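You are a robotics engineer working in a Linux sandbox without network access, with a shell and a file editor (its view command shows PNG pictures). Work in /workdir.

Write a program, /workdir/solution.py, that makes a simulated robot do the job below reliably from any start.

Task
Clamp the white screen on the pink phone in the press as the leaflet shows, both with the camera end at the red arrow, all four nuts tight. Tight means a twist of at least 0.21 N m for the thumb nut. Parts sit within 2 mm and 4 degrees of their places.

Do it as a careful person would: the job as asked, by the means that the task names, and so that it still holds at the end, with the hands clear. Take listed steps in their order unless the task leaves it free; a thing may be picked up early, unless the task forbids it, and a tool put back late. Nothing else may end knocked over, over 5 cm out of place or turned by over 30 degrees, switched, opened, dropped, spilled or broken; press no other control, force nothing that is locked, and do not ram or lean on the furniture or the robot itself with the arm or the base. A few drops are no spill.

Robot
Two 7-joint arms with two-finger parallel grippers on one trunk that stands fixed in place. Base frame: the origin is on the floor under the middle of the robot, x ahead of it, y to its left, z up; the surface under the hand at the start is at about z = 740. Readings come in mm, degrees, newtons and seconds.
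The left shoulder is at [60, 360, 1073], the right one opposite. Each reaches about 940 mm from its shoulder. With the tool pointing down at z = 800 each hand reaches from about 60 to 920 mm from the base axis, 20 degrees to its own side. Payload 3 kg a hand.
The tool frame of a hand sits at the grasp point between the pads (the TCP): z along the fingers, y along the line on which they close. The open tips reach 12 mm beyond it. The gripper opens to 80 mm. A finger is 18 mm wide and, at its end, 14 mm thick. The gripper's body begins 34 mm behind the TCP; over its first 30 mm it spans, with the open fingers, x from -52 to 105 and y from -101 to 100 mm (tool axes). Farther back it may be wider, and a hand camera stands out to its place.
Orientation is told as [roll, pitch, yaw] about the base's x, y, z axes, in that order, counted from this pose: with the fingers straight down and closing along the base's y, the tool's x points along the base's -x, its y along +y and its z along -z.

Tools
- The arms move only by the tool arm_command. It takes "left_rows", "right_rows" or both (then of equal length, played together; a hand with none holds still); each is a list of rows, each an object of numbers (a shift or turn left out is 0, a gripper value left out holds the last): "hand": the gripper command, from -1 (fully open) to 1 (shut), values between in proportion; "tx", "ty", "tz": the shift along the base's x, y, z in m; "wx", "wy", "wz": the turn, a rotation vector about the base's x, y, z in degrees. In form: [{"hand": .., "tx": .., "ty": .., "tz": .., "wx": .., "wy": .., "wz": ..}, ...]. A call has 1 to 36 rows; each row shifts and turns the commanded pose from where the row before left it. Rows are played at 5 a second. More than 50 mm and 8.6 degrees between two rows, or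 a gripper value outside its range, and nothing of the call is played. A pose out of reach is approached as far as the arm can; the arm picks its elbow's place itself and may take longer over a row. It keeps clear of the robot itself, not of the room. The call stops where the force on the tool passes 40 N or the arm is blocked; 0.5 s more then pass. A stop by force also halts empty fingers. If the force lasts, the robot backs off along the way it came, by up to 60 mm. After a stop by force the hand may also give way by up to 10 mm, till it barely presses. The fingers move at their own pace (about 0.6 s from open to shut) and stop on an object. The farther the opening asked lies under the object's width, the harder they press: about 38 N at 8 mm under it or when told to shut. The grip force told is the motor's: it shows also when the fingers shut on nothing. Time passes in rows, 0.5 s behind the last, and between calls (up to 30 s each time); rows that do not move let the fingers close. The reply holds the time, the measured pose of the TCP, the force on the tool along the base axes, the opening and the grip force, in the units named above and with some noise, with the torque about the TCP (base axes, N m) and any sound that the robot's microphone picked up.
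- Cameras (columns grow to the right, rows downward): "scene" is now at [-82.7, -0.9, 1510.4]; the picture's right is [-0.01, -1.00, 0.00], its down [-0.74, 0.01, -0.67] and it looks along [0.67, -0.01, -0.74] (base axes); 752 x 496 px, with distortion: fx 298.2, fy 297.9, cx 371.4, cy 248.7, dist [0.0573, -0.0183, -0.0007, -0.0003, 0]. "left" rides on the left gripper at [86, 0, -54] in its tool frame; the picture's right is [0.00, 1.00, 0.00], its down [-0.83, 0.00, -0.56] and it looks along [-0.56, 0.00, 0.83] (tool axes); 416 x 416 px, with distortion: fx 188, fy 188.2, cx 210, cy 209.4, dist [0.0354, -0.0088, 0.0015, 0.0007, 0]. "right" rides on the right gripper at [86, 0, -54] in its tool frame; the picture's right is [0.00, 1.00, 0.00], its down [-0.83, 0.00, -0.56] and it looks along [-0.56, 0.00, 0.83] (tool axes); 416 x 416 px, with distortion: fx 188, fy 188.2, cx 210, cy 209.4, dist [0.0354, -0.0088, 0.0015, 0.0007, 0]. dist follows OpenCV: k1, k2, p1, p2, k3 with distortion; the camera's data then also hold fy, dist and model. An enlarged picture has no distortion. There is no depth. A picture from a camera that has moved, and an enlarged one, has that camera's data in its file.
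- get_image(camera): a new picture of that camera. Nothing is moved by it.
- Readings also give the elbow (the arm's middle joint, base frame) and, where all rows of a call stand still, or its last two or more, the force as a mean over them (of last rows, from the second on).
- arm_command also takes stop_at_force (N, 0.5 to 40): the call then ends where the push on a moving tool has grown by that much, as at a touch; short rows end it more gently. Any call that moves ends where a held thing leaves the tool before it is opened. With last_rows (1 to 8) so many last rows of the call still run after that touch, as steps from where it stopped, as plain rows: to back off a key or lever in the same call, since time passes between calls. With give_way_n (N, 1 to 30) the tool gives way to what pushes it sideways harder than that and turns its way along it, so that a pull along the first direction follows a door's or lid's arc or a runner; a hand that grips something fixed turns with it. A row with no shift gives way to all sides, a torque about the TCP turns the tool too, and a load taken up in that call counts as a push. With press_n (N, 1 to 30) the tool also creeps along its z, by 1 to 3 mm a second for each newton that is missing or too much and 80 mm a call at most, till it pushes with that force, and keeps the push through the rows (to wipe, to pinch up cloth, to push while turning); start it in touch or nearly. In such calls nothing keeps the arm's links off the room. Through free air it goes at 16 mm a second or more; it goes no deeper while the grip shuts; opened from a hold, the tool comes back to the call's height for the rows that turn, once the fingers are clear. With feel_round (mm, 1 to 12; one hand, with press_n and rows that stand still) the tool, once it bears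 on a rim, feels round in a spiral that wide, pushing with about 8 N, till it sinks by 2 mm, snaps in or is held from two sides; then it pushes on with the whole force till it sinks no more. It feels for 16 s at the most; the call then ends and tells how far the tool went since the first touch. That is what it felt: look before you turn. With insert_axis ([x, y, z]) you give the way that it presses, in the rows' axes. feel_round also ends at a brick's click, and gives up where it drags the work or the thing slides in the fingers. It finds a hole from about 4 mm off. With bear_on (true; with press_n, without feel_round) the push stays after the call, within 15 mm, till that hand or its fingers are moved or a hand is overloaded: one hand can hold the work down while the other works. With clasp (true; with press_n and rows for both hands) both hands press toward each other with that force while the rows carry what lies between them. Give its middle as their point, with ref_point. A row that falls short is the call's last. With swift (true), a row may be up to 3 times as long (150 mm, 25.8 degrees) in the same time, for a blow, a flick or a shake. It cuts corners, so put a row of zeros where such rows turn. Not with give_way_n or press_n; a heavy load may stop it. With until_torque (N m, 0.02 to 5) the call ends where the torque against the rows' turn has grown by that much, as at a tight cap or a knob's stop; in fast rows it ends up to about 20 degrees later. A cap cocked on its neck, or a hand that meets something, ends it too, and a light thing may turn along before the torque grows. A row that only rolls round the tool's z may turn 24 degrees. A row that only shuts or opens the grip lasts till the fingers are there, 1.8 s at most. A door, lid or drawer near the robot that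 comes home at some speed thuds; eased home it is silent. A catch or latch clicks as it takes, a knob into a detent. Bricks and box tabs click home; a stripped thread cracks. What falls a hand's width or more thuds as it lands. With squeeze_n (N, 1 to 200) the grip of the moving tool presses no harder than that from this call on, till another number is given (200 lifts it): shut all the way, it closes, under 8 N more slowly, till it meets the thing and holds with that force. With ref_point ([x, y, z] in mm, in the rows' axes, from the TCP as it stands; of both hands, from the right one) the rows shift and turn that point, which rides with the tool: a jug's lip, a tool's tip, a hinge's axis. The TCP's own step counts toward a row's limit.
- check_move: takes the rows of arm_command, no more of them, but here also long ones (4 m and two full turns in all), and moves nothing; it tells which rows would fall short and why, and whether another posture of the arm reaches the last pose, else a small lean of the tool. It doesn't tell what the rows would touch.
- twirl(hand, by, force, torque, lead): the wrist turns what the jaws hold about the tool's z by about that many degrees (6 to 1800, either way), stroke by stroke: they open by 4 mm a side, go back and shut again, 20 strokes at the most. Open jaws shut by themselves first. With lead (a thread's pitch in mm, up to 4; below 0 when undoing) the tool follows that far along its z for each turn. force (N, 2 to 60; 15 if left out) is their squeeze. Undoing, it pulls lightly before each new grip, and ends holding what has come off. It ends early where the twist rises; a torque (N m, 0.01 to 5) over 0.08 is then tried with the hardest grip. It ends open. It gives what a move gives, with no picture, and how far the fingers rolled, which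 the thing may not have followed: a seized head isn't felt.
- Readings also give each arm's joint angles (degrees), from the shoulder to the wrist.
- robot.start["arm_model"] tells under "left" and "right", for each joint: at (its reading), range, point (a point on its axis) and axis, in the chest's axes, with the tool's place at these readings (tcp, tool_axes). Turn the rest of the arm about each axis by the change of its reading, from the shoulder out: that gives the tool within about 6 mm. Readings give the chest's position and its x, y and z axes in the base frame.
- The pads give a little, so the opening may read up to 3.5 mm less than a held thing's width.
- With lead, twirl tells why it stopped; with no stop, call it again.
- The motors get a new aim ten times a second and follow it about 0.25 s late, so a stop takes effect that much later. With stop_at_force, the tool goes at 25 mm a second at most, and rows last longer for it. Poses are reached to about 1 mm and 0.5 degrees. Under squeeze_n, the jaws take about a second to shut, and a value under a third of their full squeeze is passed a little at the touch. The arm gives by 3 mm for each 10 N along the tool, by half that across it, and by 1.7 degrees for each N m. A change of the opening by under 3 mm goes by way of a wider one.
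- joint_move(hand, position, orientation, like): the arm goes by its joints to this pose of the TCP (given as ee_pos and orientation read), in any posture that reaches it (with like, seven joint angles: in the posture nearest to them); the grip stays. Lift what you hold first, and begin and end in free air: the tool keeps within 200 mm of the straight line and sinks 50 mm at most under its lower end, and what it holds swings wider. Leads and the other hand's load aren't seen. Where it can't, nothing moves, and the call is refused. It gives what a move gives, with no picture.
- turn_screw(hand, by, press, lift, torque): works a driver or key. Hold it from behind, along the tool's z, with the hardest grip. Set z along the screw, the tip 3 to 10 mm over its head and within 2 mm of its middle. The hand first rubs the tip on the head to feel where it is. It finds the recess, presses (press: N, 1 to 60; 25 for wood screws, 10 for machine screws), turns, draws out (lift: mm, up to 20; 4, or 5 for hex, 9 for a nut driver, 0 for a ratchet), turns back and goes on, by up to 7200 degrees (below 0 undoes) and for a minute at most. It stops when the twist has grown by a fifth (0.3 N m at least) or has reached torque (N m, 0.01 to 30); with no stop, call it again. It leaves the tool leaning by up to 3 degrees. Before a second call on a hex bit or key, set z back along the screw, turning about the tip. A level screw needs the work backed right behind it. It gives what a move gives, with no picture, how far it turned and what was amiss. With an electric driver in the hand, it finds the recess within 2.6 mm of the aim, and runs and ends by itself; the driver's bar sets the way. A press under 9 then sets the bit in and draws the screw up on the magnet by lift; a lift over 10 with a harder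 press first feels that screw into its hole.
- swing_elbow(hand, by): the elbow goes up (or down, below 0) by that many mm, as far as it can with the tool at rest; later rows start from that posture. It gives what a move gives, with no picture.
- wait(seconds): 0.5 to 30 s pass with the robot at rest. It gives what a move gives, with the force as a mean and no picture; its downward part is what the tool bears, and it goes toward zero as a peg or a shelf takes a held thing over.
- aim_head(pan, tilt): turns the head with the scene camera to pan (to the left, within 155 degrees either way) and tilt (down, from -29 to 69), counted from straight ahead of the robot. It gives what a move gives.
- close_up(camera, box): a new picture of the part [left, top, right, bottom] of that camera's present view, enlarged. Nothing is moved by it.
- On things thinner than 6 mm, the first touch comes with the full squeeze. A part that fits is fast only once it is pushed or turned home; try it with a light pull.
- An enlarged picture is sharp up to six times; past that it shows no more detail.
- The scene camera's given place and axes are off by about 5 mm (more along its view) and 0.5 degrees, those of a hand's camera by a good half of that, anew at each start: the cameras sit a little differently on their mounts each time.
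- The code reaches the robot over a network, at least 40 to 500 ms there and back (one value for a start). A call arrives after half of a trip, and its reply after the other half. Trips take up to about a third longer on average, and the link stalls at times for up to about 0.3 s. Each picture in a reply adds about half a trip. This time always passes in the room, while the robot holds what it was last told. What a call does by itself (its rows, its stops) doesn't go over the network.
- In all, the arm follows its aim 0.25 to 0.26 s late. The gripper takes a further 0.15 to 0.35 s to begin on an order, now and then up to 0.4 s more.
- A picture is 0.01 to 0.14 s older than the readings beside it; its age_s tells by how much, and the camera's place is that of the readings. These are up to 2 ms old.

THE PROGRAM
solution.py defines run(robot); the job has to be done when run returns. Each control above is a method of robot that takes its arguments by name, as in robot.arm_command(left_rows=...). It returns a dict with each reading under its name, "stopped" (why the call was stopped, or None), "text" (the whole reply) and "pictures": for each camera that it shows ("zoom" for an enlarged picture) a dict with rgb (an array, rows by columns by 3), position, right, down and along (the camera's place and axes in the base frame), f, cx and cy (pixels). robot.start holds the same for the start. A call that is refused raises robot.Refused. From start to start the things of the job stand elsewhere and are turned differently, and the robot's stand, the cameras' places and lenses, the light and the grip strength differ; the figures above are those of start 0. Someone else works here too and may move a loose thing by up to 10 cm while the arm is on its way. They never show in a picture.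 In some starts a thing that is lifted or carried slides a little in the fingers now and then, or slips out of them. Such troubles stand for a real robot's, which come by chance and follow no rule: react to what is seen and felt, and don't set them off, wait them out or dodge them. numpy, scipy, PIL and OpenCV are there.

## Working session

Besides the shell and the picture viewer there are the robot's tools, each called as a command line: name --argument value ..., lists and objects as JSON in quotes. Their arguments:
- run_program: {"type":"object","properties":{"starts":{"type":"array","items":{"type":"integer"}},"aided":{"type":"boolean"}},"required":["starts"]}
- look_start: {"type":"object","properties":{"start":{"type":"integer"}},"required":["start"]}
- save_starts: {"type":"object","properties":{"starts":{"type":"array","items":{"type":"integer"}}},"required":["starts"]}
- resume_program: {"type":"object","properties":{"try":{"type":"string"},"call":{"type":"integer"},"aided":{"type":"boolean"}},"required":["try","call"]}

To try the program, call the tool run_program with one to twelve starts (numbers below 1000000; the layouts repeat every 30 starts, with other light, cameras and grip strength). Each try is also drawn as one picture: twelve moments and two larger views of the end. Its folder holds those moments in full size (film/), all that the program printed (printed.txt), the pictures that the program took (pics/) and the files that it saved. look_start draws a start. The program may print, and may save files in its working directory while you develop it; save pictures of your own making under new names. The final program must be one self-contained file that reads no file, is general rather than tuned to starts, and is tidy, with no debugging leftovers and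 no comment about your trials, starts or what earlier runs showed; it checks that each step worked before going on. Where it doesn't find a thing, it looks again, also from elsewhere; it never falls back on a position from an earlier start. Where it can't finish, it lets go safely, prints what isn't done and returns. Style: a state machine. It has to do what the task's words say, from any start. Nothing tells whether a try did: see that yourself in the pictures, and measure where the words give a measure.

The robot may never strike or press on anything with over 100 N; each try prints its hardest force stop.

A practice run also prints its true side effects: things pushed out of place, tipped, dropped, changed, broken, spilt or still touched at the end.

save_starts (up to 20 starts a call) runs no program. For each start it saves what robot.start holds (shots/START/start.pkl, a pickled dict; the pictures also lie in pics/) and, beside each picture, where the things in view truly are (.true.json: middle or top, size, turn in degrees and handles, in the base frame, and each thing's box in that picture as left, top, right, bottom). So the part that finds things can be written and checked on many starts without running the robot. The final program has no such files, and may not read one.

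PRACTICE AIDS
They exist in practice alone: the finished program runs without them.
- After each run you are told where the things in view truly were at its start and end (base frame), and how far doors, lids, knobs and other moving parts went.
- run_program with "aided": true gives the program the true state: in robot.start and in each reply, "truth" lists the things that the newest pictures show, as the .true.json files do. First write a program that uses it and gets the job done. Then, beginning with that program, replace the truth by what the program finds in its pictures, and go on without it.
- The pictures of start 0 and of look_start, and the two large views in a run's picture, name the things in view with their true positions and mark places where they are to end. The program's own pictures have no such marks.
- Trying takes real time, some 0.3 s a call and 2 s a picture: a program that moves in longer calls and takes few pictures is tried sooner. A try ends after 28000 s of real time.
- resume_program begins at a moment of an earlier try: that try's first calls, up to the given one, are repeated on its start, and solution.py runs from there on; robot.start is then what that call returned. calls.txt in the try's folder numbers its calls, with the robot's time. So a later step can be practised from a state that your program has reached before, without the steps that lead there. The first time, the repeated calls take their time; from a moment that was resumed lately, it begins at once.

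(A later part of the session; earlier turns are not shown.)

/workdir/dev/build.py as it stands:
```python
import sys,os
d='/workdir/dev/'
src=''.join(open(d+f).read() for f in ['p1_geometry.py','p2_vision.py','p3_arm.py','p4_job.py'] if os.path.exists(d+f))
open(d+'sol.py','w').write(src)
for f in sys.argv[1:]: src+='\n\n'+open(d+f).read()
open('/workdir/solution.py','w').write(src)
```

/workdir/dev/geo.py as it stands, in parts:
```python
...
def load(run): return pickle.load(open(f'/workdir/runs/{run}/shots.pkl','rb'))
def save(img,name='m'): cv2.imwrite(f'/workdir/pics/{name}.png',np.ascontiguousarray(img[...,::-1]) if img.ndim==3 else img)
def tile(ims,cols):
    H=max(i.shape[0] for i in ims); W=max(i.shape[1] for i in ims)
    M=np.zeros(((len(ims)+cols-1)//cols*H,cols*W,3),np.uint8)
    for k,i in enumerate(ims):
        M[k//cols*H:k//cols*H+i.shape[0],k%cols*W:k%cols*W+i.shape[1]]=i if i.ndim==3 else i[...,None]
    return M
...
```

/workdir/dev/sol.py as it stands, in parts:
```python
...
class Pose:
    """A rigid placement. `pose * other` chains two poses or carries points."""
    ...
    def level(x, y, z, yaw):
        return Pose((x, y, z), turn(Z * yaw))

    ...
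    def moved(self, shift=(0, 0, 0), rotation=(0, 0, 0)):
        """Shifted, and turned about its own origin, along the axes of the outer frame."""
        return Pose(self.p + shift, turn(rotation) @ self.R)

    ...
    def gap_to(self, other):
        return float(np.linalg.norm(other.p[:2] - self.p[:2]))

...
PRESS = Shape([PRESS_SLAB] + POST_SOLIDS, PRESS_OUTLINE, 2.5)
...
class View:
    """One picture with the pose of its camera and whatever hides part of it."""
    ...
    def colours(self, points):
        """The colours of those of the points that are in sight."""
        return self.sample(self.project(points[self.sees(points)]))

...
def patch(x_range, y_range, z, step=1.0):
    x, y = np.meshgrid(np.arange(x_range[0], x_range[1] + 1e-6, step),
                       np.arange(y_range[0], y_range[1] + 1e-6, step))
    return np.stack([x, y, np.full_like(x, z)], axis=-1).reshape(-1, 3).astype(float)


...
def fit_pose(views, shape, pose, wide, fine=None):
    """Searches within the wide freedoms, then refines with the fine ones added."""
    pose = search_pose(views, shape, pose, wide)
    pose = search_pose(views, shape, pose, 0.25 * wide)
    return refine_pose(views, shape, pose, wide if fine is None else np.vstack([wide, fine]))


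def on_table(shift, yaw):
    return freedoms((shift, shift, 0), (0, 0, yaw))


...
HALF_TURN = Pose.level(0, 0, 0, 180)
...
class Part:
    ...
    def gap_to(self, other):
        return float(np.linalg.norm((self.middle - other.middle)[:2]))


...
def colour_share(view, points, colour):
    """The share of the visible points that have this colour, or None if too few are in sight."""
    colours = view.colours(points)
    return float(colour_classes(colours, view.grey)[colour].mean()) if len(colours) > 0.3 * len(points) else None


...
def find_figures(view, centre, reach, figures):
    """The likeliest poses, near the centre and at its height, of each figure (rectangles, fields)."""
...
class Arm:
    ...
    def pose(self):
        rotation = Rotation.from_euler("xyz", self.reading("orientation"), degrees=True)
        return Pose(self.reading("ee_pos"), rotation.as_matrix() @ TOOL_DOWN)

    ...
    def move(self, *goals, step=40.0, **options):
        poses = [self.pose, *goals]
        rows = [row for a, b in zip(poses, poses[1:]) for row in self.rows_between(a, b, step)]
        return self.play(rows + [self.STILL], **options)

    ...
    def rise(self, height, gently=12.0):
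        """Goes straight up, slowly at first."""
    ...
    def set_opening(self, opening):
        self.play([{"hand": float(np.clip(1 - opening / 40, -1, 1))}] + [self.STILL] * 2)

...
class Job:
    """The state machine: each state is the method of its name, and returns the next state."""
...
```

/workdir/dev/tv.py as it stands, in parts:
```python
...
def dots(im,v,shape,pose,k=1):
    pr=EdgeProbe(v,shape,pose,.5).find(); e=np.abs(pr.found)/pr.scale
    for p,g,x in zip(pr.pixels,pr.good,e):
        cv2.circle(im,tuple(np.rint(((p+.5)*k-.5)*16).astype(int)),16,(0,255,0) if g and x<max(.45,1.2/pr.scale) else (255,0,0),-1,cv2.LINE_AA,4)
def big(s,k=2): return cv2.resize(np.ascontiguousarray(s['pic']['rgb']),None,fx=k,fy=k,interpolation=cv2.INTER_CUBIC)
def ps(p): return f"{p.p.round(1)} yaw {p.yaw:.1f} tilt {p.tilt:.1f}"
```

```bash
cd /workdir; grep -n -B12 -A16 'Setback in GRASP' runs/015_start0/printed.txt | cut -c1-330; grep -n -A12 '^== insert' runs/015_start0/printed.txt | head -30 | cut -c1-330
```

```text
168-   arm_c l  193.8 [744.9, 43.4, 860.3] [0.7, -1.1, -89.6] F [0.7, -0.1, -0.4] Tz 0.01 w 68.2 0.1 j7 -58.2  
169-   arm_c l  196.1 [540.5, 184.1, 863.0] [0.0, 0.1, -90.4] F [0.1, -0.3, 0.3] Tz 0.0 w 68.2 0.0 j7 -63.0  
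170-  [shot 30]
171-# high black pad [540.  185.3 754.3] yaw -90.1 tilt 0.0 q0.72
172-   arm_c l  197.7 [542.8, 186.4, 803.7] [0.0, 0.2, -90.0] F [-0.3, 0.4, -0.6] Tz -0.02 w 68.2 0.0 j7 -58.6  
173-   arm_c l {'stop_at_force': 7} 199.5 [539.1, 184.3, 783.4] [0.0, -0.3, -89.9] F [0.7, -0.6, 0.2] Tz -0.01 w 68.2 0.0 j7 -57.5  
174-  [shot 31]
175-# low black pad [539.8 184.8 754.3] yaw -90.1 tilt 0.0 q0.83
176-== grasp [219s real, 29 cpu]
177-   arm_c l {'stop_at_force': 7} 201.5 [539.6, 184.6, 767.0] [0.0, 0.2, -89.9] F [1.5, -0.9, 0.3] Tz -0.02 w 68.2 0.0 j7 -56.0  
178-   arm_c l  203.1 [539.7, 184.6, 767.1] [0.0, 0.2, -90.2] F [-0.5, 0.4, -0.5] Tz -0.02 w 56.9 38.0 j7 -56.2  
179-   arm_c l  205.5 [538.3, 184.4, 862.5] [0.1, 0.1, -90.2] F [0.7, -0.4, -0.3] Tz 0.01 w 0.0 28.4 j7 -62.6 stopped in row 5 (left hand): the held thing left the tool; the commanded pose is now the measured one ['stopped in row 5 (left hand): the held thing left the tool; the commanded pose is now the measured one']
180:Setback in GRASP: the left hand was stopped on its way up (stopped in row 5 (left hand): the held thing left the tool; the commanded pose is now the measured one)
181-== recover [223s real, 29 cpu]
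182-   arm_c l  206.9 [538.3, 184.4, 862.5] [0.1, 0.1, -90.2] F [0.6, -0.5, 0.3] Tz -0.01 w 10.2 0.0 j7 -62.6  
183-   arm_c l  210.7 [450.5, 460.8, 1020.7] [-0.2, -0.2, 0.1] F [-0.2, 0.3, -0.5] Tz -0.02 w 10.2 0.0 j7 -17.9  
184-   joint l  212.1 [450.5, 460.1, 1020.5] [-0.2, -0.2, 0.0] F [0.0, 0.8, -0.1] Tz 0.02 w 10.2 0.0 j7 -10.0  
185-== find_press [228s real, 29 cpu]
186-== survey [230s real, 31 cpu]
187-   aim_h r {'pan': 0, 'tilt': 48} 215.6 [450.1, -459.9, 1019.9] [0.2, -0.2, -0.2] F [-0.5, -0.6, -0.1] Tz -0.02 w 30.5 0.1 j7 -9.8  
188-   aim_h r {'pan': -12, 'tilt': 56} 217.7 [450.1, -459.9, 1019.9] [0.2, -0.2, -0.2] F [0.2, 0.6, 0.1] Tz 0.03 w 30.5 0.2 j7 -9.8  
189-   aim_h r {'pan': 12, 'tilt': 42} 220.2 [450.1, -459.9, 1019.9] [0.2, -0.2, -0.2] F [-0.4, -0.4, 0.5] Tz -0.04 w 30.5 0.2 j7 -9.8  
190-Setback in SURVEY: the leaflet is not in sight
191-== recover [247s real, 34 cpu]
192-== find_press [247s real, 34 cpu]
193-   aim_h r {'pan': 0, 'tilt': 48} 225.4 [450.1, -459.9, 1019.9] [0.2, -0.2, -0.2] F [0.0, 0.2, 0.0] Tz 0.0 w 30.5 0.0 j7 -9.8  
194-== survey [259s real, 39 cpu]
195-   aim_h r {'pan': 0, 'tilt': 48} 229.3 [450.1, -459.9, 1019.9] [0.2, -0.2, -0.2] F [-1.0, -0.2, 0.6] Tz -0.02 w 30.5 0.0 j7 -9.8  
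196-   aim_h r {'pan': -12, 'tilt': 56} 231.6 [450.1, -459.9, 1019.9] [0.2, -0.2, -0.2] F [0.4, -0.6, -0.1] Tz 0.02 w 30.5 0.0 j7 -9.8  
52:== insert [93s real, 23 cpu]
53-   arm_c r  81.5 [683.1, -82.4, 802.2] [0.0, -0.5, 91.7] F [0.3, 0.5, 0.3] Tz -0.02 w 19.5 38.3 j7 -64.1  
54-   arm_c r {'stop_at_force': 7} 83.1 [685.1, -83.8, 787.1] [0.0, -0.4, 91.7] F [0.0, 0.3, 0.2] Tz 0.01 w 19.5 37.8 j7 -64.0  
55-   arm_c r {'stop_at_force': 7} 84.1 [684.3, -82.4, 784.2] [0.0, 0.1, 91.7] F [0.8, -0.3, -0.3] Tz 0.01 w 19.5 37.6 j7 -63.5  
56-# above [0.2 0.  8.3] yaw 0.2 tilt 0.4 
57-   arm_c r {'press_n': 8, 'feel_round': 4} 92.1 [683.8, -83.1, 777.3] [-0.3, -0.6, 91.5] F [0.8, 1.6, -0.4] Tz -0.02 w 19.5 38.3 j7 -63.6 stopped in row 10 (right hand): it sank and bears again, or is held from two sides; the commanded pose is now the measured one ['the right tool went since the first touch: [-0.4, -0.7, 0.3]
58-# seated [0.6 0.4 1.3] yaw -0.0 tilt 0.4 
59-   arm_c r  93.7 [683.8, -83.1, 777.3] [-0.3, -0.6, 91.5] F [0.3, -0.4, 0.3] Tz -0.01 w 30.4 0.2 j7 -63.6  
60-== check_seat [107s real, 23 cpu]
61-   arm_c r  95.2 [683.3, -83.5, 862.8] [-0.3, -0.6, 91.5] F [0.2, -1.0, -1.0] Tz -0.02 w 30.4 0.1 j7 -64.0  
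62-  [shot 14]
63-# check corner stop [ 0.9 -0.6  0. ] yaw 0.4 tilt 0.0 q0.68
64-== choose [110s real, 23 cpu]
--
85:== insert [130s real, 25 cpu]
86-   arm_c r  112.1 [745.5, -81.8, 802.4] [-0.1, -0.8, 89.6] F [-0.9, 0.2, -1.1] Tz -0.01 w 19.5 37.9 j7 -64.3  
87-   arm_c r {'stop_at_force': 7} 113.7 [747.5, -84.7, 786.7] [-0.5, -0.8, 89.6] F [-0.1, 0.0, -0.9] Tz 0.01 w 19.5 38.4 j7 -64.4  
88-   arm_c r {'stop_at_force': 7} 114.7 [747.5, -82.3, 784.4] [-0.6, -0.8, 89.6] F [1.0, -0.1, -0.1] Tz -0.01 w 19.5 37.4 j7 -64.2  
89-# above [-1.   0.9  8. ] yaw 0.1 tilt 0.2 
90-   arm_c r {'press_n': 8, 'feel_round': 4} 123.5 [746.7, -83.1, 777.3] [0.4, 0.1, 89.8] F [0.2, -1.2, 1.4] Tz -0.03 w 19.5 37.4 j7 -64.1 stopped in row 10 (right hand): it sank and bears again, or is held from two sides; the commanded pose is now the measured one ['the right tool went since the first touch: [-1.3, -0.9, -4.9]
91-# seated [ 0.2 -0.4  1. ] yaw 0.3 tilt 1.2 
92-   arm_c r  124.9 [746.6, -83.1, 777.3] [0.4, 0.1, 89.8] F [-1.1, 0.6, 0.8] Tz -0.01 w 30.5 0.1 j7 -64.1  
93-== check_seat [145s real, 25 cpu]
94-   arm_c r  126.5 [748.0, -83.1, 862.6] [0.4, 0.1, 89.8] F [0.2, 0.0, -0.9] Tz -0.02 w 30.5 0.0 j7 -64.3  
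95-  [shot 19]
96-# check corner stop [-0.8 -0.1  0. ] yaw -0.3 tilt 0.0 q0.89
97-== choose [147s real, 25 cpu]
--
120:== insert [167s real, 27 cpu]
121-   arm_c l  149.7 [685.5, 40.5, 802.2] [-0.3, -0.2, -90.9] F [0.6, 0.2, -0.4] Tz 0.0 w 19.4 37.7 j7 -55.5  
```

```bash
cd /workdir/dev; python3 -c "
import geo,numpy as np,cv2
S=geo.load('015_start0'); print(len(S),[ (i,s['hand']) for i,s in enumerate(S) if s['hand']=='scene'][:20])
sc=[s for s in S if s['hand']=='scene']
geo.save(geo.tile([np.ascontiguousarray(s['pic']['rgb']) for s in sc[:4]],2))"
```

```text
207 [(0, 'scene'), (9, 'scene'), (32, 'scene'), (33, 'scene'), (34, 'scene'), (35, 'scene'), (36, 'scene'), (37, 'scene'), (38, 'scene'), (39, 'scene'), (40, 'scene'), (41, 'scene'), (42, 'scene'), (43, 'scene'), (44, 'scene'), (45, 'scene'), (46, 'scene'), (47, 'scene'), (48, 'scene'), (49, 'scene')]
```

View /workdir/pics/m.png

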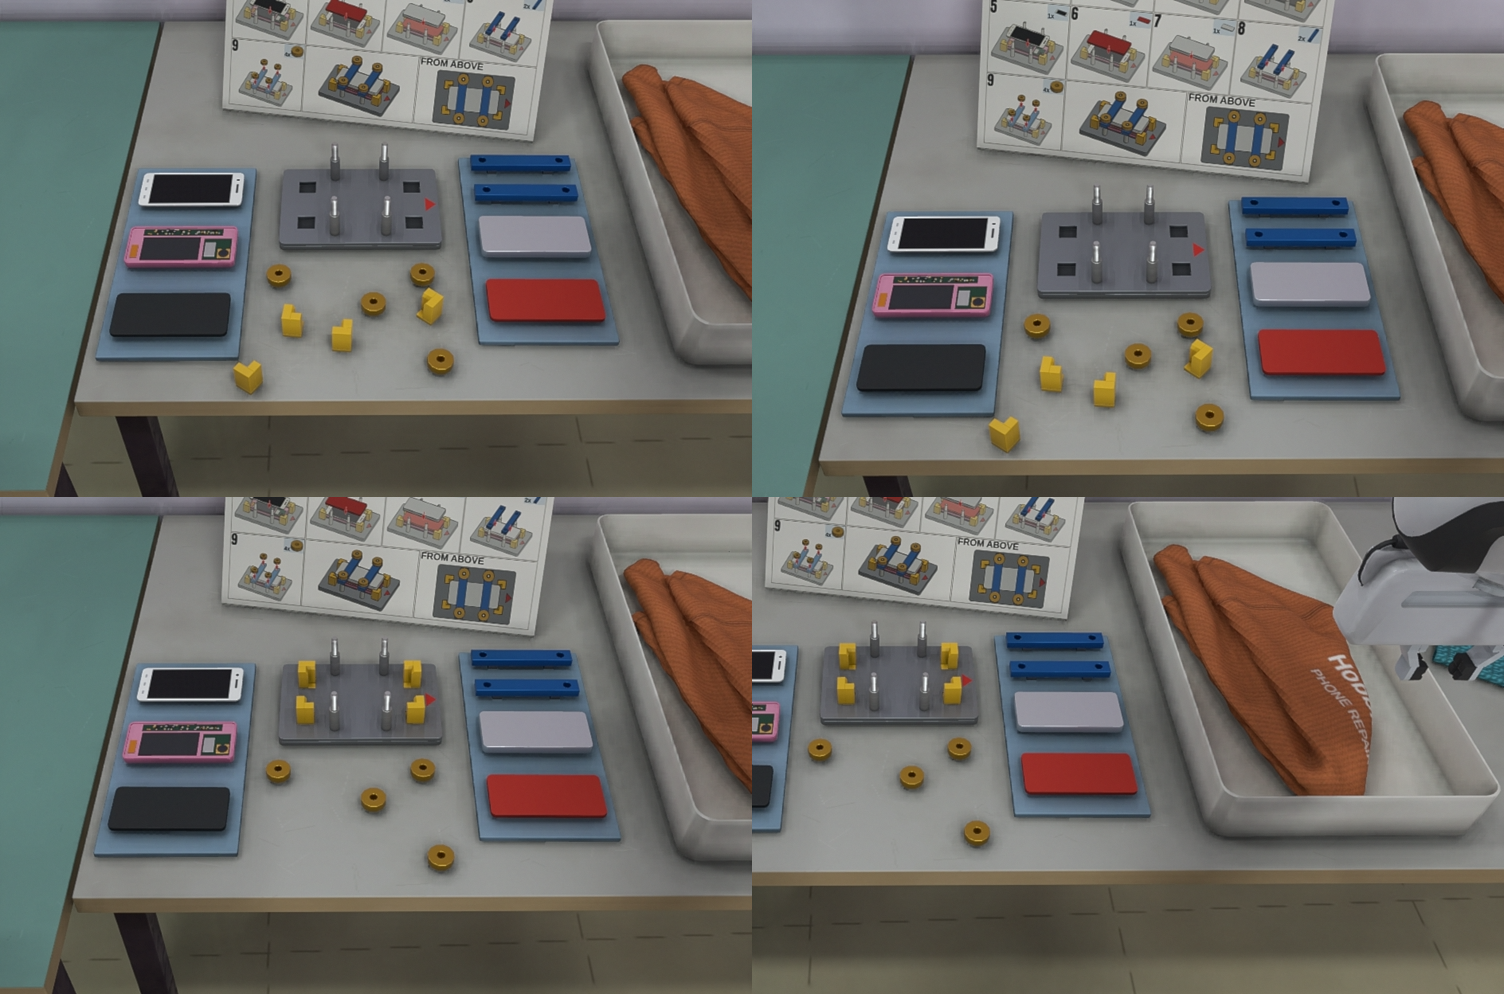

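View /workdir/runs/015_start0/film.png

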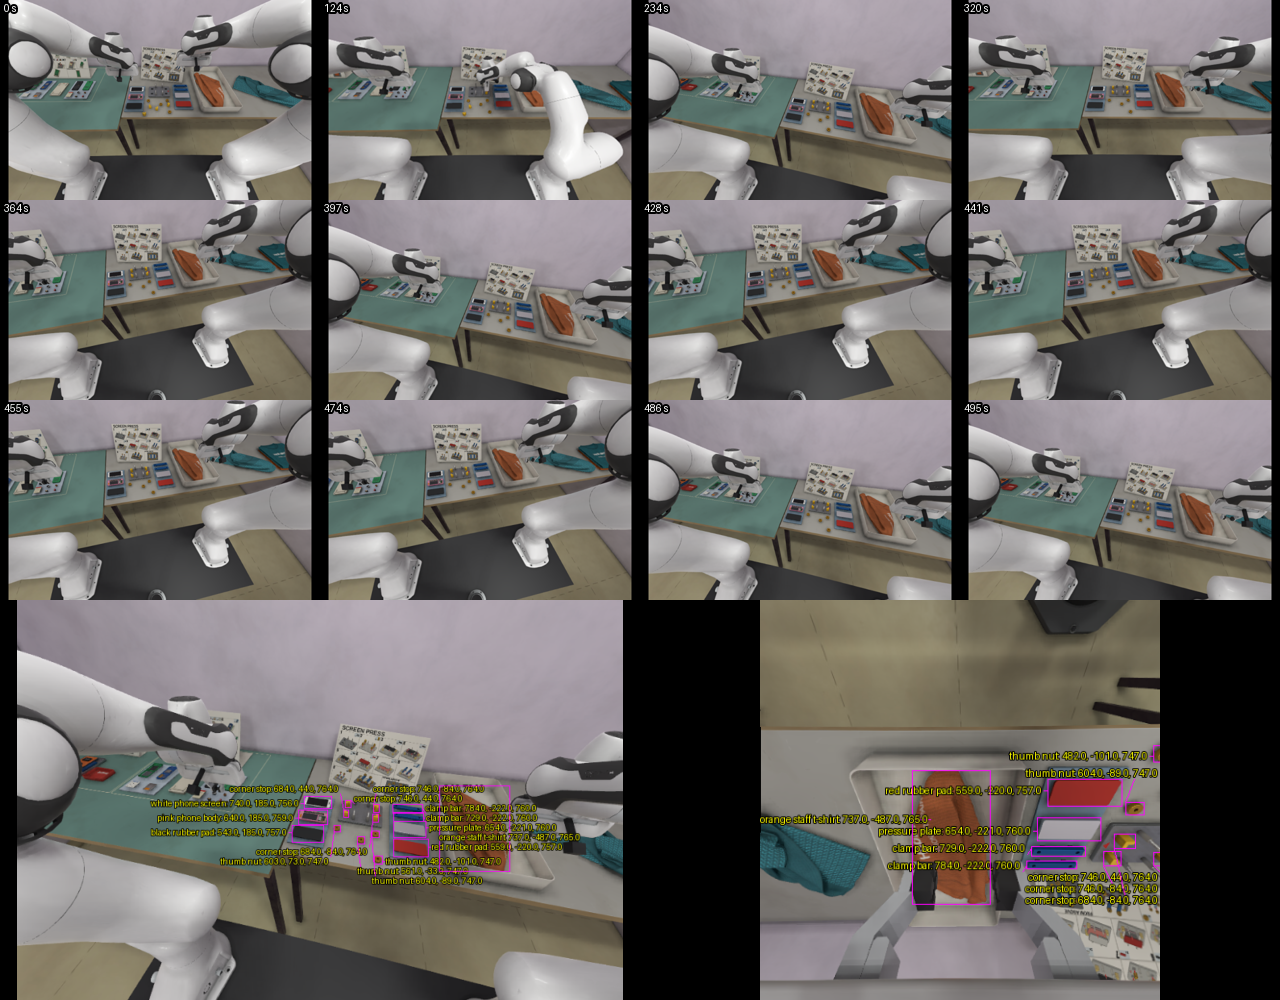

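```bash
cd /workdir; ls runs/015_start0 runs/015_start0/film; sed -n 108,135p runs/015_start0/calls.txt | cut -c1-200; grep -n -i -B3 -A10 'black' runs/011_start0/printed.txt | head -50 | cut -c1-220
```

```text
runs/015_start0:
calls.txt
film
film.png
pics
printed.txt
shots.pkl
solution.py

runs/015_start0/film:
00_0s.png
01_124s.png
02_234s.png
03_320s.png
04_364s.png
05_397s.png
06_428s.png
07_441s.png
08_455s.png
09_474s.png
10_486s.png
11_495s.png
108 197.7 s arm_command
109 199.5 s arm_command
110 199.6 s close_up
111 201.5 s arm_command
112 203.1 s arm_command
113 205.5 s arm_command
114 206.9 s arm_command
115 210.7 s arm_command
116 212.1 s joint_move
117 212.2 s close_up
118 213.8 s close_up
119 215.6 s aim_head
120 215.7 s get_image
121 215.8 s close_up
122 217.7 s aim_head
123 217.8 s get_image
124 217.9 s close_up
125 220.2 s aim_head
126 220.2 s get_image
127 220.4 s close_up
128 221.2 s close_up
129 225.4 s aim_head
130 225.5 s get_image
131 225.6 s close_up
132 227.4 s close_up
133 229.3 s aim_head
134 229.4 s get_image
135 229.6 s close_up
99-   arm_c l  134.4 [449.7, 459.9, 1019.8] [0.0, -0.3, 0.0] F [0.1, 0.0, 0.0] Tz 0.03 w 68.6 0.1 j7 -9.8  
100-   arm_c l  137.8 [539.9, 185.0, 856.1] [0.0, 0.1, -90.0] F [-1.1, -0.4, 0.1] Tz 0.0 w 68.6 0.0 j7 -69.7  
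101-  [shot 12]
102:black pad seen [540.  185.3 755.6] yaw -90.0 tilt 0.0 0.81
103-   arm_c l  139.3 [540.7, 185.8, 790.8] [0.0, 0.1, -90.0] F [0.1, 0.3, 0.2] Tz -0.01 w 68.6 0.1 j7 -69.3  
104-   arm_c l {'stop_at_force': 8} 141.1 [539.2, 184.6, 767.9] [0.0, 0.1, -90.0] F [0.9, -0.5, -0.2] Tz 0.02 w 68.6 0.0 j7 -68.9  
105-   arm_c l  142.9 [539.3, 184.5, 767.8] [0.0, -0.4, -89.9] F [-0.8, 1.1, -0.4] Tz 0.0 w 56.6 37.8 j7 -69.5  
106-   arm_c l  143.9 [539.3, 184.5, 767.8] [0.0, -0.4, -89.9] F [-0.1, 0.1, -1.4] Tz 0.01 w 56.6 37.7 j7 -69.5  
107-   arm_c l  145.1 [539.5, 184.3, 777.3] [0.0, -0.4, -89.9] F [0.5, -0.8, -0.6] Tz 0.01 w 56.6 38.2 j7 -69.4  
108-   arm_c l  146.5 [538.0, 185.3, 859.9] [0.0, -0.4, -89.9] F [1.0, 0.6, -0.5] Tz 0.01 w 56.6 38.1 j7 -69.6  
109-   arm_c l  148.7 [715.3, -21.8, 861.0] [0.1, -0.2, -89.9] F [-0.1, -0.2, 0.0] Tz 0.01 w 56.6 38.0 j7 -58.8  
110-  [shot 13]
111-held [ 0.8  0.7 12.8] -> [ 0.2  0.1 11.7] [-0.5 -2.1 -0.7] 0.68
112-   arm_c l  150.2 [715.3, -20.7, 809.4] [-0.6, 1.6, -90.7] F [-0.2, 0.4, -0.9] Tz 0.01 w 56.6 38.1 j7 -58.7  
--
118-   arm_c l  158.7 [715.2, -21.2, 799.8] [0.1, 1.2, -90.5] F [0.5, 0.1, 0.5] Tz 0.01 w 65.7 0.0 j7 -58.2  
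119-   arm_c l  159.8 [715.2, -20.0, 860.6] [0.2, 1.2, -90.5] F [-0.1, -0.3, 0.2] Tz 0.03 w 65.7 0.0 j7 -58.3  
120-  [shot 14]
121:check black pad [0.4 0.2 0.2] yaw -0.6 tilt 0.4 0.85
122-   arm_c l  161.9 [715.2, -20.1, 860.4] [0.1, 1.2, -90.5] F [-0.9, 0.1, 1.5] Tz -0.01 w 67.8 0.1 j7 -58.3  
123-   arm_c l  164.1 [640.2, 183.3, 853.9] [-0.1, 0.0, -90.3] F [-0.4, 0.4, 0.0] Tz 0.01 w 67.8 0.0 j7 -72.0  
124-  [shot 15]
125-phone seen [639.6 184.9 755.1] yaw -90.1 tilt 0.0 0.88
126-   arm_c l  165.6 [639.5, 186.8, 794.0] [0.0, 0.1, -89.8] F [0.0, -0.5, 0.5] Tz -0.02 w 67.8 0.1 j7 -72.5  
127-   arm_c l {'stop_at_force': 8} 167.6 [639.6, 184.4, 766.1] [0.0, 0.1, -90.3] F [-0.7, -0.1, -0.4] Tz 0.01 w 67.8 0.1 j7 -72.4  
128-   arm_c l  169.2 [639.6, 184.4, 766.2] [-0.1, 0.1, -90.3] F [-0.6, -0.1, 0.1] Tz 0.05 w 57.7 38.8 j7 -72.4  
129-   arm_c l  170.2 [639.6, 184.4, 766.2] [-0.1, 0.1, -90.3] F [-0.2, -0.3, -0.4] Tz -0.01 w 57.7 38.1 j7 -72.4  
130-   arm_c l  171.3 [639.1, 184.3, 775.9] [-0.1, 0.1, -90.3] F [-0.6, -0.7, -1.4] Tz -0.01 w 57.7 37.5 j7 -72.4  
131-   arm_c l  172.7 [637.6, 182.6, 859.8] [-0.1, 0.1, -90.3] F [-0.8, 0.6, -0.6] Tz 0.02 w 57.7 38.1 j7 -72.2  
```

```bash
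cd /workdir/dev; cat > x5.py <<'EOF'
def run(robot):
    job=Job(robot); arm=job.arms[0]
    for i in range(14):
        r=robot.arm_command(left_rows=[{'tz':0.007}])
        print(r['t'],r['left_ee_pos'],r['left_width'],r['left_grasp_force'],r['left_force'],r['stopped'],[l for l in r['text'].split('\n') if 'sound' in l or 'heard' in l])
        tr=[t for t in r.get('truth',[]) if 'black' in str(t)]
        if i in(0,): print(r['text'])
        r=robot.get_image(camera='left'); print('   ',[ (t.get('middle'),t.get('turn')) for t in (r.get('truth') or []) if 'black' in str(t)] if isinstance(r.get('truth'),list) else str(r.get('truth'))[:300])
EOF
python3 build.py dbg.py x5.py
```

```text
(no output)
```

resume_program --try "015_start0" --call 112 --aided true

```text
start 0: the program ran to its end; ended at 208 s after 31 calls; force stops 0; side effects: sp under is still touched; picture: runs/016_start0/film.png
truly, at the start (base frame, mm): corner stop middle [532.0, 54.0, 755.0], turned 84.0 degrees; corner stop middle [551.0, -94.0, 755.0], turned -130.0 degrees; corner stop middle [461.0, 97.0, 755.0], turned 145.0 degrees; corner stop middle [512.0, 1.0, 755.0], turned 175.0 degrees; black rubber pad middle [540.0, 185.0, 757.0], turned -90.0 degrees; pink phone body middle [640.0, 185.0, 759.0], turned -90.0 degrees; white phone screen middle [740.0, 185.0, 756.0], turned -90.0 degrees; red rubber pad middle [559.0, -220.0, 757.0], turned -91.0 degrees; pressure plate middle [654.0, -221.0, 760.0], turned -91.0 degrees; clamp bar middle [729.0, -222.0, 760.0], turned -91.0 degrees; clamp bar middle [784.0, -222.0, 760.0], turned -91.0 degrees; thumb nut middle [603.0, 73.0, 747.0], turned 0.0 degrees; thumb nut middle [561.0, -33.0, 747.0], turned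 164.0 degrees; thumb nut middle [482.0, -101.0, 747.0], turned 77.0 degrees; thumb nut middle [604.0, -89.0, 747.0], turned -59.0 degrees; phone parts board middle [640.0, 185.0, 747.0], turned -90.0 degrees
truly, at the end (base frame, mm): corner stop middle [746.0, 44.0, 764.0], turned 0.0 degrees; corner stop middle [746.0, -84.0, 764.0], turned -91.0 degrees; corner stop middle [684.0, 44.0, 764.0], turned 90.0 degrees; corner stop middle [684.0, -84.0, 764.0], turned -179.0 degrees; black rubber pad middle [540.0, 185.0, 854.0], turned -90.0 degrees; pink phone body middle [640.0, 185.0, 759.0], turned -90.0 degrees; white phone screen middle [740.0, 185.0, 756.0], turned -90.0 degrees; red rubber pad middle [559.0, -220.0, 757.0], turned -91.0 degrees; pressure plate middle [654.0, -221.0, 760.0], turned -91.0 degrees; clamp bar middle [729.0, -222.0, 760.0], turned -91.0 degrees; clamp bar middle [784.0, -222.0, 760.0], turned -91.0 degrees; thumb nut middle [603.0, 73.0, 747.0], turned 0.0 degrees; thumb nut middle [561.0, -33.0, 747.0], turned 164.0 degrees; thumb nut middle [482.0, -101.0, 747.0], turned 77.0 degrees; thumb nut middle [604.0, -89.0, 747.0], turned -59.0 degrees; phone parts board middle [640.0, 185.0, 747.0], turned -90.0 degrees
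195.8 [540.0, 184.7, 774.4] 56.9 38.3 [0.3, 0.7, 0.0] None []
t: 195.8
left_ee_pos: [540.0, 184.7, 774.4]
left_orientation: [-0.1, 0.2, -90.1]
left_force: [0.3, 0.7, 0.0]
left_ft_torque: [0.02, 0.04, 0.02]
left_width: 56.9
left_grasp_force: 38.3
left_joint angles: [4.2, 28.2, 13.4, 132.8, -18.4, 20.8, -56.7]
left_elbow: [279.3, 322.4, 1314.1]
right_ee_pos: [450.2, -460.2, 1020.3]
right_orientation: [0.1, -0.1, 0.0]
right_force: [-0.3, -0.4, -0.1]
right_ft_torque: [0.0, -0.01, 0.0]
right_width: 30.4
right_grasp_force: 0.1
right_joint angles: [-1.9, -22.1, -12.4, 149.3, -5.7, 52.4, -10.0]
right_elbow: [15.0, -377.1, 1396.0]
left joints allow a turn about the tool's z of: [180.0, -230.0]
chest position: [-0.1, -0.1, 1073.1]
chest axes: [[1.0, 0.0, -0.0001], [0.0, 1.0, 0.0], [0.0001, 0.0, 1.0]]
head pan, tilt: [-0.6, 47.8]
    [(None, None)]
196.7 [539.9, 185.4, 781.4] 56.9 38.0 [0.3, 0.9, -0.5] None []
    [(None, None)]
197.6 [540.0, 186.1, 789.0] 56.9 38.1 [0.5, 0.4, -0.3] None []
    [(None, None)]
198.5 [540.2, 185.6, 794.9] 56.9 38.2 [-0.8, 0.2, -0.4] None []
    [(None, None)]
199.3 [539.9, 185.2, 802.0] 58.0 0.4 [-0.3, -0.9, -0.1] None []
    [(None, None)]
200.2 [540.0, 186.0, 809.2] 56.6 38.0 [-0.5, 0.2, 0.0] None []
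    [(None, None)]
201.1 [539.9, 185.8, 816.1] 56.6 37.9 [0.5, 0.8, -1.1] None []
    [(None, None)]
202.0 [539.8, 185.8, 824.1] 56.6 37.9 [-0.2, -0.6, -0.8] None []
    [(None, None)]
202.9 [539.7, 185.4, 830.7] 56.6 38.2 [0.5, 0.2, -0.7] None []
    [(None, None)]
203.8 [539.8, 185.7, 836.9] 56.6 37.6 [-0.6, 0.0, 0.1] None []
    [(None, None)]
204.7 [540.1, 184.2, 843.3] 56.6 37.9 [0.0, -0.4, 0.2] None []
    [(None, None)]
205.6 [539.9, 184.1, 850.8] 56.6 38.5 [-0.2, -0.5, -0.2] None []
    [(None, None)]
206.5 [540.0, 184.5, 858.1] 56.6 37.7 [-0.2, -1.0, -0.1] None []
    [(None, None)]
207.4 [540.2, 185.2, 865.1] 56.6 38.2 [-0.8, -0.2, -0.6] None []
    [(None, None)]
```

```bash
cd /workdir/dev; cat > x5.py <<'EOF'
def run(robot):
    job=Job(robot); arm=job.arms[0]
    arm.move(arm.pose.moved(-7*Z),step=3)
    arm.set_opening(0)
    def tr():
        r=robot.get_image(camera='left'); 
        print('   ',[t for t in r.get('truth') if 'black' in str(t)])
    tr()
    arm.rise(862); tr()
    for i in range(3):
        arm.move(arm.pose.moved((100,-100,0))); tr()
        arm.move(arm.pose.moved((-100,100,0))); tr()
EOF
python3 build.py dbg.py x5.py
```

```text
(no output)
```

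resume_program --try "015_start0" --call 111 --aided true

```text
start 0: the program ran to its end; ended at 208 s after 20 calls; force stops 0; side effects: sp under is still touched; picture: runs/017_start0/film.png
truly, at the start (base frame, mm): corner stop middle [532.0, 54.0, 755.0], turned 84.0 degrees; corner stop middle [551.0, -94.0, 755.0], turned -130.0 degrees; corner stop middle [461.0, 97.0, 755.0], turned 145.0 degrees; corner stop middle [512.0, 1.0, 755.0], turned 175.0 degrees; black rubber pad middle [540.0, 185.0, 757.0], turned -90.0 degrees; pink phone body middle [640.0, 185.0, 759.0], turned -90.0 degrees; white phone screen middle [740.0, 185.0, 756.0], turned -90.0 degrees; red rubber pad middle [559.0, -220.0, 757.0], turned -91.0 degrees; pressure plate middle [654.0, -221.0, 760.0], turned -91.0 degrees; clamp bar middle [729.0, -222.0, 760.0], turned -91.0 degrees; clamp bar middle [784.0, -222.0, 760.0], turned -91.0 degrees; thumb nut middle [603.0, 73.0, 747.0], turned 0.0 degrees; thumb nut middle [561.0, -33.0, 747.0], turned 164.0 degrees; thumb nut middle [482.0, -101.0, 747.0], turned 77.0 degrees; thumb nut middle [604.0, -89.0, 747.0], turned -59.0 degrees; phone parts board middle [640.0, 185.0, 747.0], turned -90.0 degrees
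truly, at the end (base frame, mm): corner stop middle [746.0, 44.0, 764.0], turned 0.0 degrees; corner stop middle [746.0, -84.0, 764.0], turned -91.0 degrees; corner stop middle [684.0, 44.0, 764.0], turned 90.0 degrees; corner stop middle [684.0, -84.0, 764.0], turned -179.0 degrees; black rubber pad middle [541.0, 185.0, 854.0], turned -90.0 degrees; pink phone body middle [640.0, 185.0, 759.0], turned -90.0 degrees; white phone screen middle [740.0, 185.0, 756.0], turned -90.0 degrees; red rubber pad middle [559.0, -220.0, 757.0], turned -91.0 degrees; pressure plate middle [654.0, -221.0, 760.0], turned -91.0 degrees; clamp bar middle [729.0, -222.0, 760.0], turned -91.0 degrees; clamp bar middle [784.0, -222.0, 760.0], turned -91.0 degrees; thumb nut middle [603.0, 73.0, 747.0], turned 0.0 degrees; thumb nut middle [561.0, -33.0, 747.0], turned 164.0 degrees; thumb nut middle [482.0, -101.0, 747.0], turned 77.0 degrees; thumb nut middle [604.0, -89.0, 747.0], turned -59.0 degrees; phone parts board middle [640.0, 185.0, 747.0], turned -90.0 degrees
   arm_c l  194.6 [540.1, 184.8, 760.5] [-0.2, -0.2, -90.0] F [-0.6, 0.4, -0.1] Tz -0.01 w 68.1 0.1 j7 -56.5  
   arm_c l  196.1 [540.2, 185.3, 760.6] [-0.2, 0.2, -90.1] F [-0.3, -0.1, -0.6] Tz 0.03 w 56.7 37.5 j7 -56.2  
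    [{'name': 'black rubber pad', 'centre': [540.0, 186.0, 758.0], 'size': [124.0, 58.0, 5.0], 'yaw': -90.0, 'tilt': 0, 'foot_top_z': [755.0, 760.0]}]
   arm_c l  197.8 [538.5, 186.3, 861.9] [-0.3, 0.2, -90.1] F [0.0, 0.4, -0.4] Tz 0.02 w 56.7 38.2 j7 -62.8  
    [{'name': 'black rubber pad', 'centre': [538.0, 187.0, 853.0], 'size': [124.0, 58.0, 5.0], 'yaw': -90.0, 'tilt': 1, 'foot_top_z': [850.0, 856.0]}]
   arm_c l  199.5 [641.0, 84.5, 861.4] [-0.2, 0.2, -90.1] F [0.2, -0.8, 0.1] Tz -0.03 w 56.7 38.1 j7 -55.3  
    [{'name': 'black rubber pad', 'centre': [641.0, 85.0, 853.0], 'size': [124.0, 58.0, 5.0], 'yaw': -90.0, 'tilt': 1, 'foot_top_z': [850.0, 855.0]}]
   arm_c l  201.2 [540.8, 186.0, 861.6] [-0.4, 0.0, -90.1] F [-0.5, -0.9, -0.9] Tz -0.02 w 56.7 37.5 j7 -63.0  
    [{'name': 'black rubber pad', 'centre': [540.0, 186.0, 853.0], 'size': [124.0, 58.0, 5.0], 'yaw': -90.0, 'tilt': 1, 'foot_top_z': [849.0, 856.0]}]
   arm_c l  202.9 [641.3, 85.0, 861.8] [-0.3, 0.0, -90.1] F [-0.7, 0.2, 0.0] Tz 0.0 w 56.7 37.6 j7 -55.5  
    [{'name': 'black rubber pad', 'centre': [641.0, 85.0, 853.0], 'size': [124.0, 58.0, 5.0], 'yaw': -90.0, 'tilt': 1, 'foot_top_z': [850.0, 856.0]}]
   arm_c l  204.8 [541.0, 186.4, 861.2] [-0.4, 0.0, -90.1] F [-0.7, 0.6, -0.3] Tz -0.01 w 56.7 37.8 j7 -62.9  
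    [{'name': 'black rubber pad', 'centre': [541.0, 187.0, 853.0], 'size': [124.0, 58.0, 5.0], 'yaw': -90.0, 'tilt': 1, 'foot_top_z': [849.0, 856.0]}]
   arm_c l  206.4 [641.5, 85.1, 861.3] [-0.3, 0.0, -90.1] F [-0.9, -0.2, -0.6] Tz 0.01 w 56.7 38.1 j7 -55.4  
    [{'name': 'black rubber pad', 'centre': [641.0, 85.0, 853.0], 'size': [124.0, 58.0, 5.0], 'yaw': -90.0, 'tilt': 1, 'foot_top_z': [849.0, 856.0]}]
   arm_c l  208.2 [540.7, 185.2, 862.4] [-0.4, 0.0, -90.1] F [0.2, 0.7, -0.4] Tz -0.02 w 56.7 38.1 j7 -62.7  
    [{'name': 'black rubber pad', 'centre': [541.0, 185.0, 854.0], 'size': [124.0, 58.0, 5.0], 'yaw': -90.0, 'tilt': 1, 'foot_top_z': [850.0, 857.0]}]
```

```bash
cd /workdir/dev
python3 - <<'EOF'
import geo,sol,time
from sol import *
from tv import ps
S=geo.load('015_start0')
for i in range(32,62):
    v=View(S[i]['pic']); c=np.array([620,-30,753.3])
    t0=time.time()
    f=find_figures(v,c,380,[([(95,65,0,0)],[])])[0]
    o=[]
    for sc,pose in f[:6]:
        if pose.gap_to(Pose((715,-20,0)))<25:
            for t in (pose,pose*HALF_TURN):
                t,q=fit_pose([v],PRESS,t,on_table(6,3)); o.append((round(float(sc),2),ps(t),round(q,2),colour_share(v,t*patch((81,86),(-4,4),0),'red')))
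    print(i,round(v.focal[0]),v.pose.R[:,2].round(2),len(f),o)
    if i>44: break
EOF
```

```text
32 918 [ 0.67 -0.01 -0.74] 6 []
33 886 [ 0.67 -0.01 -0.74] 6 []
34 298 [ 0.67  0.   -0.74] 6 []
35 886 [ 0.67  0.   -0.74] 6 []
36 298 [ 0.55 -0.12 -0.83] 6 []
37 800 [ 0.55 -0.12 -0.83] 6 []
38 298 [ 0.73  0.15 -0.67] 6 []
39 692 [ 0.73  0.15 -0.67] 6 []
40 775 [ 0.73  0.15 -0.67] 6 []
41 298 [ 0.67  0.   -0.74] 6 []
42 918 [ 0.67  0.   -0.74] 6 []
43 886 [ 0.67  0.   -0.74] 6 []
44 298 [ 0.67  0.   -0.74] 6 []
45 886 [ 0.67  0.   -0.74] 6 []
```

```bash
cd /workdir/dev; python3 - <<'EOF'
import geo,sol,time,tv
from sol import *
from tv import ps
S=geo.load('015_start0')
v=View(S[32]['pic']); c=np.array([620,-30,753.3])
for sc,pose in find_figures(v,c,380,[([(95,65,0,0)],[])])[0]: print(sc,ps(pose))
print()
for sc,pose in find_figures(v,np.array([715,-20,753.3]),200,[([(95,65,0,0)],[])])[0]: print(sc,ps(pose))
p=Pose.level(715,-20,753.3,-90)
t,q=fit_pose([v],PRESS,p,on_table(6,3)); print(ps(t),q)
im=tv.big(S[32],3); tv.dots(im,v,PRESS,t,3); geo.save(im[400:850,750:1450])
for x,y in ((0,0),(80,40),(-80,0),(0,58),(0,-58),(0,-75),(0,80),(110,0)):
    print((x,y),(v.colours(t*patch((x-3,x+3),(y-3,y+3),0)).mean(0)/v.grey).round(2))
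EOF
```

```text
0.8653762 [ 598.  -220.   753.3] yaw 0.0 tilt 0.0
0.85202986 [ 618.  -220.   753.3] yaw 0.0 tilt 0.0
0.8380578 [ 710.  -222.   753.3] yaw 0.0 tilt 0.0
0.8368473 [ 688.  -222.   753.3] yaw 0.0 tilt 0.0
0.8271874 [610.  190.  753.3] yaw 0.0 tilt 0.0
0.8256845 [582.  188.  753.3] yaw 0.0 tilt 0.0

0.8491818 [615.  178.  753.3] yaw 0.0 tilt 0.0
0.8374488 [ 689.  -210.   753.3] yaw 0.0 tilt 0.0
0.8354987 [677.  178.  753.3] yaw 0.0 tilt 0.0
0.83400136 [ 535.1 -217.7  753.3] yaw 3.0 tilt 0.0
0.8030532 [ 631.  -212.7  753.3] yaw 3.0 tilt 0.0
0.79982424 [ 711.5 -220.5  753.3] yaw 3.0 tilt 0.0
[714.  -18.4 753.3] yaw -90.1 tilt 0.0 0.6277528317041495
(0, 0) [0.81 0.82 0.9 ]
(80, 40) [0.71 0.71 0.73]
(-80, 0) [0.84 0.81 0.77]
(0, 58) [0.78 0.79 0.85]
(0, -58) [0.84 0.86 0.94]
(0, -75) [0.57 0.59 0.59]
(0, 80) [1.12 1.13 1.11]
(110, 0) [0.99 1.   1.  ]
```

View /workdir/pics/m.png

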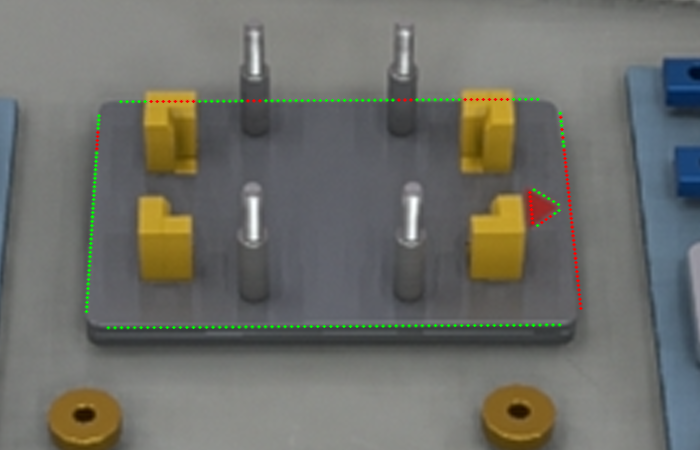

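```bash
cd /workdir/dev; python3 -c "
import geo,numpy as np,cv2
geo.save(geo.tile([np.ascontiguousarray(geo.load(f'007_start{s}')[1]['rgb']) for s in (1,5)],2))"; cat t_scene.py | head -20; python3 - <<'EOF'
import json,glob
for s in (1,5):
    f=glob.glob(f'/workdir/shots/{s}/pics/*scene*.true.json')[0]
    T=json.load(open(f)); T=T if isinstance(T,list) else T.get('things',T)
    for t in T: print(s,t.get('name'),t.get('centre'),t.get('yaw'),t.get('size'))
EOF
```

```text
import sol,json,time,geo,sys
from sol import *
def truth(s):
    T={}
    for c in ['scene','left','right']:
        for t in json.load(open(f'/workdir/shots/{s}/pics/000_{c}.true.json'))['things']: T[(t['name'],tuple(t['centre']))]=t
    return list(T.values())
def draw(im,v,shape,pose,col):
    for so in shape.solids:
        for a,b,_,_ in so.edges:
            p=np.rint(v.project(pose*np.array([a,b]))*16).astype(int); cv2.line(im,tuple(p[0]),tuple(p[1]),col,1,cv2.LINE_AA,4)
if __name__=='__main__':
  ims=[]
  sol.DEBUG=len(sys.argv)>2
  for s in eval(sys.argv[1]):
    pic=geo.load(f'007_start{s}')[1]; v=View(pic); T=truth(s); t0=time.time()
    c=v.on_plane(v.size/2,754)
    P=find_press(v,c,400,True); t1=time.time()
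    L=find_leaflet(v,P); t2=time.time()
    parts=find_slabs(v,P.p+[-60,0,1],440,list(FACES),lambda p:(L.inverse()*p)[0]<0 and (abs(P.inverse()*p)[:2]>(95,65)).any()); t3=time.time()
1 corner stop [506.0, -85.0, 755.0] 66.0 [20.0, 20.0, 31.0]
1 corner stop [435.0, 44.0, 755.0] -43.0 [20.0, 20.0, 31.0]
1 corner stop [401.0, -63.0, 755.0] 80.0 [20.0, 20.0, 31.0]
1 corner stop [446.0, -3.0, 755.0] 17.0 [20.0, 20.0, 31.0]
1 black rubber pad [459.0, 239.0, 757.0] -89.0 [124.0, 58.0, 5.0]
1 pink phone body [559.0, 240.0, 759.0] -89.0 [124.0, 58.0, 8.0]
1 white phone screen [659.0, 241.0, 756.0] -89.0 [124.0, 58.0, 3.0]
1 red rubber pad [518.0, -203.0, 757.0] -90.0 [124.0, 58.0, 5.0]
1 pressure plate [613.0, -203.0, 760.0] -90.0 [124.0, 58.0, 10.0]
1 clamp bar [688.0, -203.0, 760.0] -90.0 [124.0, 20.0, 10.0]
1 clamp bar [743.0, -203.0, 760.0] -90.0 [124.0, 20.0, 10.0]
1 thumb nut [466.0, 93.0, 747.0] -75.0 [28.0, 28.0, 14.0]
1 thumb nut [562.0, 97.0, 747.0] -68.0 [28.0, 28.0, 14.0]
1 thumb nut [504.0, -6.0, 747.0] -79.0 [28.0, 28.0, 14.0]
1 thumb nut [564.0, 7.0, 747.0] -87.0 [28.0, 28.0, 14.0]
1 phone parts board [559.0, 240.0, 747.0] -89.0 [150.0, 300.0, 15.0]
5 corner stop [409.0, -171.0, 755.0] 65.0 [20.0, 20.0, 31.0]
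5 corner stop [432.0, -90.0, 755.0] 14.0 [20.0, 20.0, 31.0]
5 corner stop [510.0, -144.0, 755.0] 16.0 [20.0, 20.0, 31.0]
5 corner stop [727.0, -291.0, 755.0] 61.0 [20.0, 20.0, 31.0]
5 black rubber pad [416.0, 95.0, 757.0] -91.0 [124.0, 58.0, 5.0]
5 pink phone body [516.0, 93.0, 759.0] -91.0 [124.0, 58.0, 8.0]
5 white phone screen [616.0, 91.0, 756.0] -91.0 [124.0, 58.0, 3.0]
5 red rubber pad [423.0, -327.0, 757.0] -85.0 [124.0, 58.0, 5.0]
5 pressure plate [518.0, -319.0, 760.0] -85.0 [124.0, 58.0, 10.0]
5 clamp bar [593.0, -313.0, 760.0] -85.0 [124.0, 20.0, 10.0]
5 clamp bar [648.0, -309.0, 760.0] -85.0 [124.0, 20.0, 10.0]
5 thumb nut [410.0, -38.0, 747.0] 179.0 [28.0, 28.0, 14.0]
5 thumb nut [467.0, -35.0, 747.0] -53.0 [28.0, 28.0, 14.0]
5 thumb nut [505.0, -96.0, 747.0] -30.0 [28.0, 28.0, 14.0]
5 thumb nut [467.0, -198.0, 747.0] 7.0 [28.0, 28.0, 14.0]
5 press parts board [523.0, -319.0, 747.0] -85.0 [150.0, 300.0, 15.0]
```

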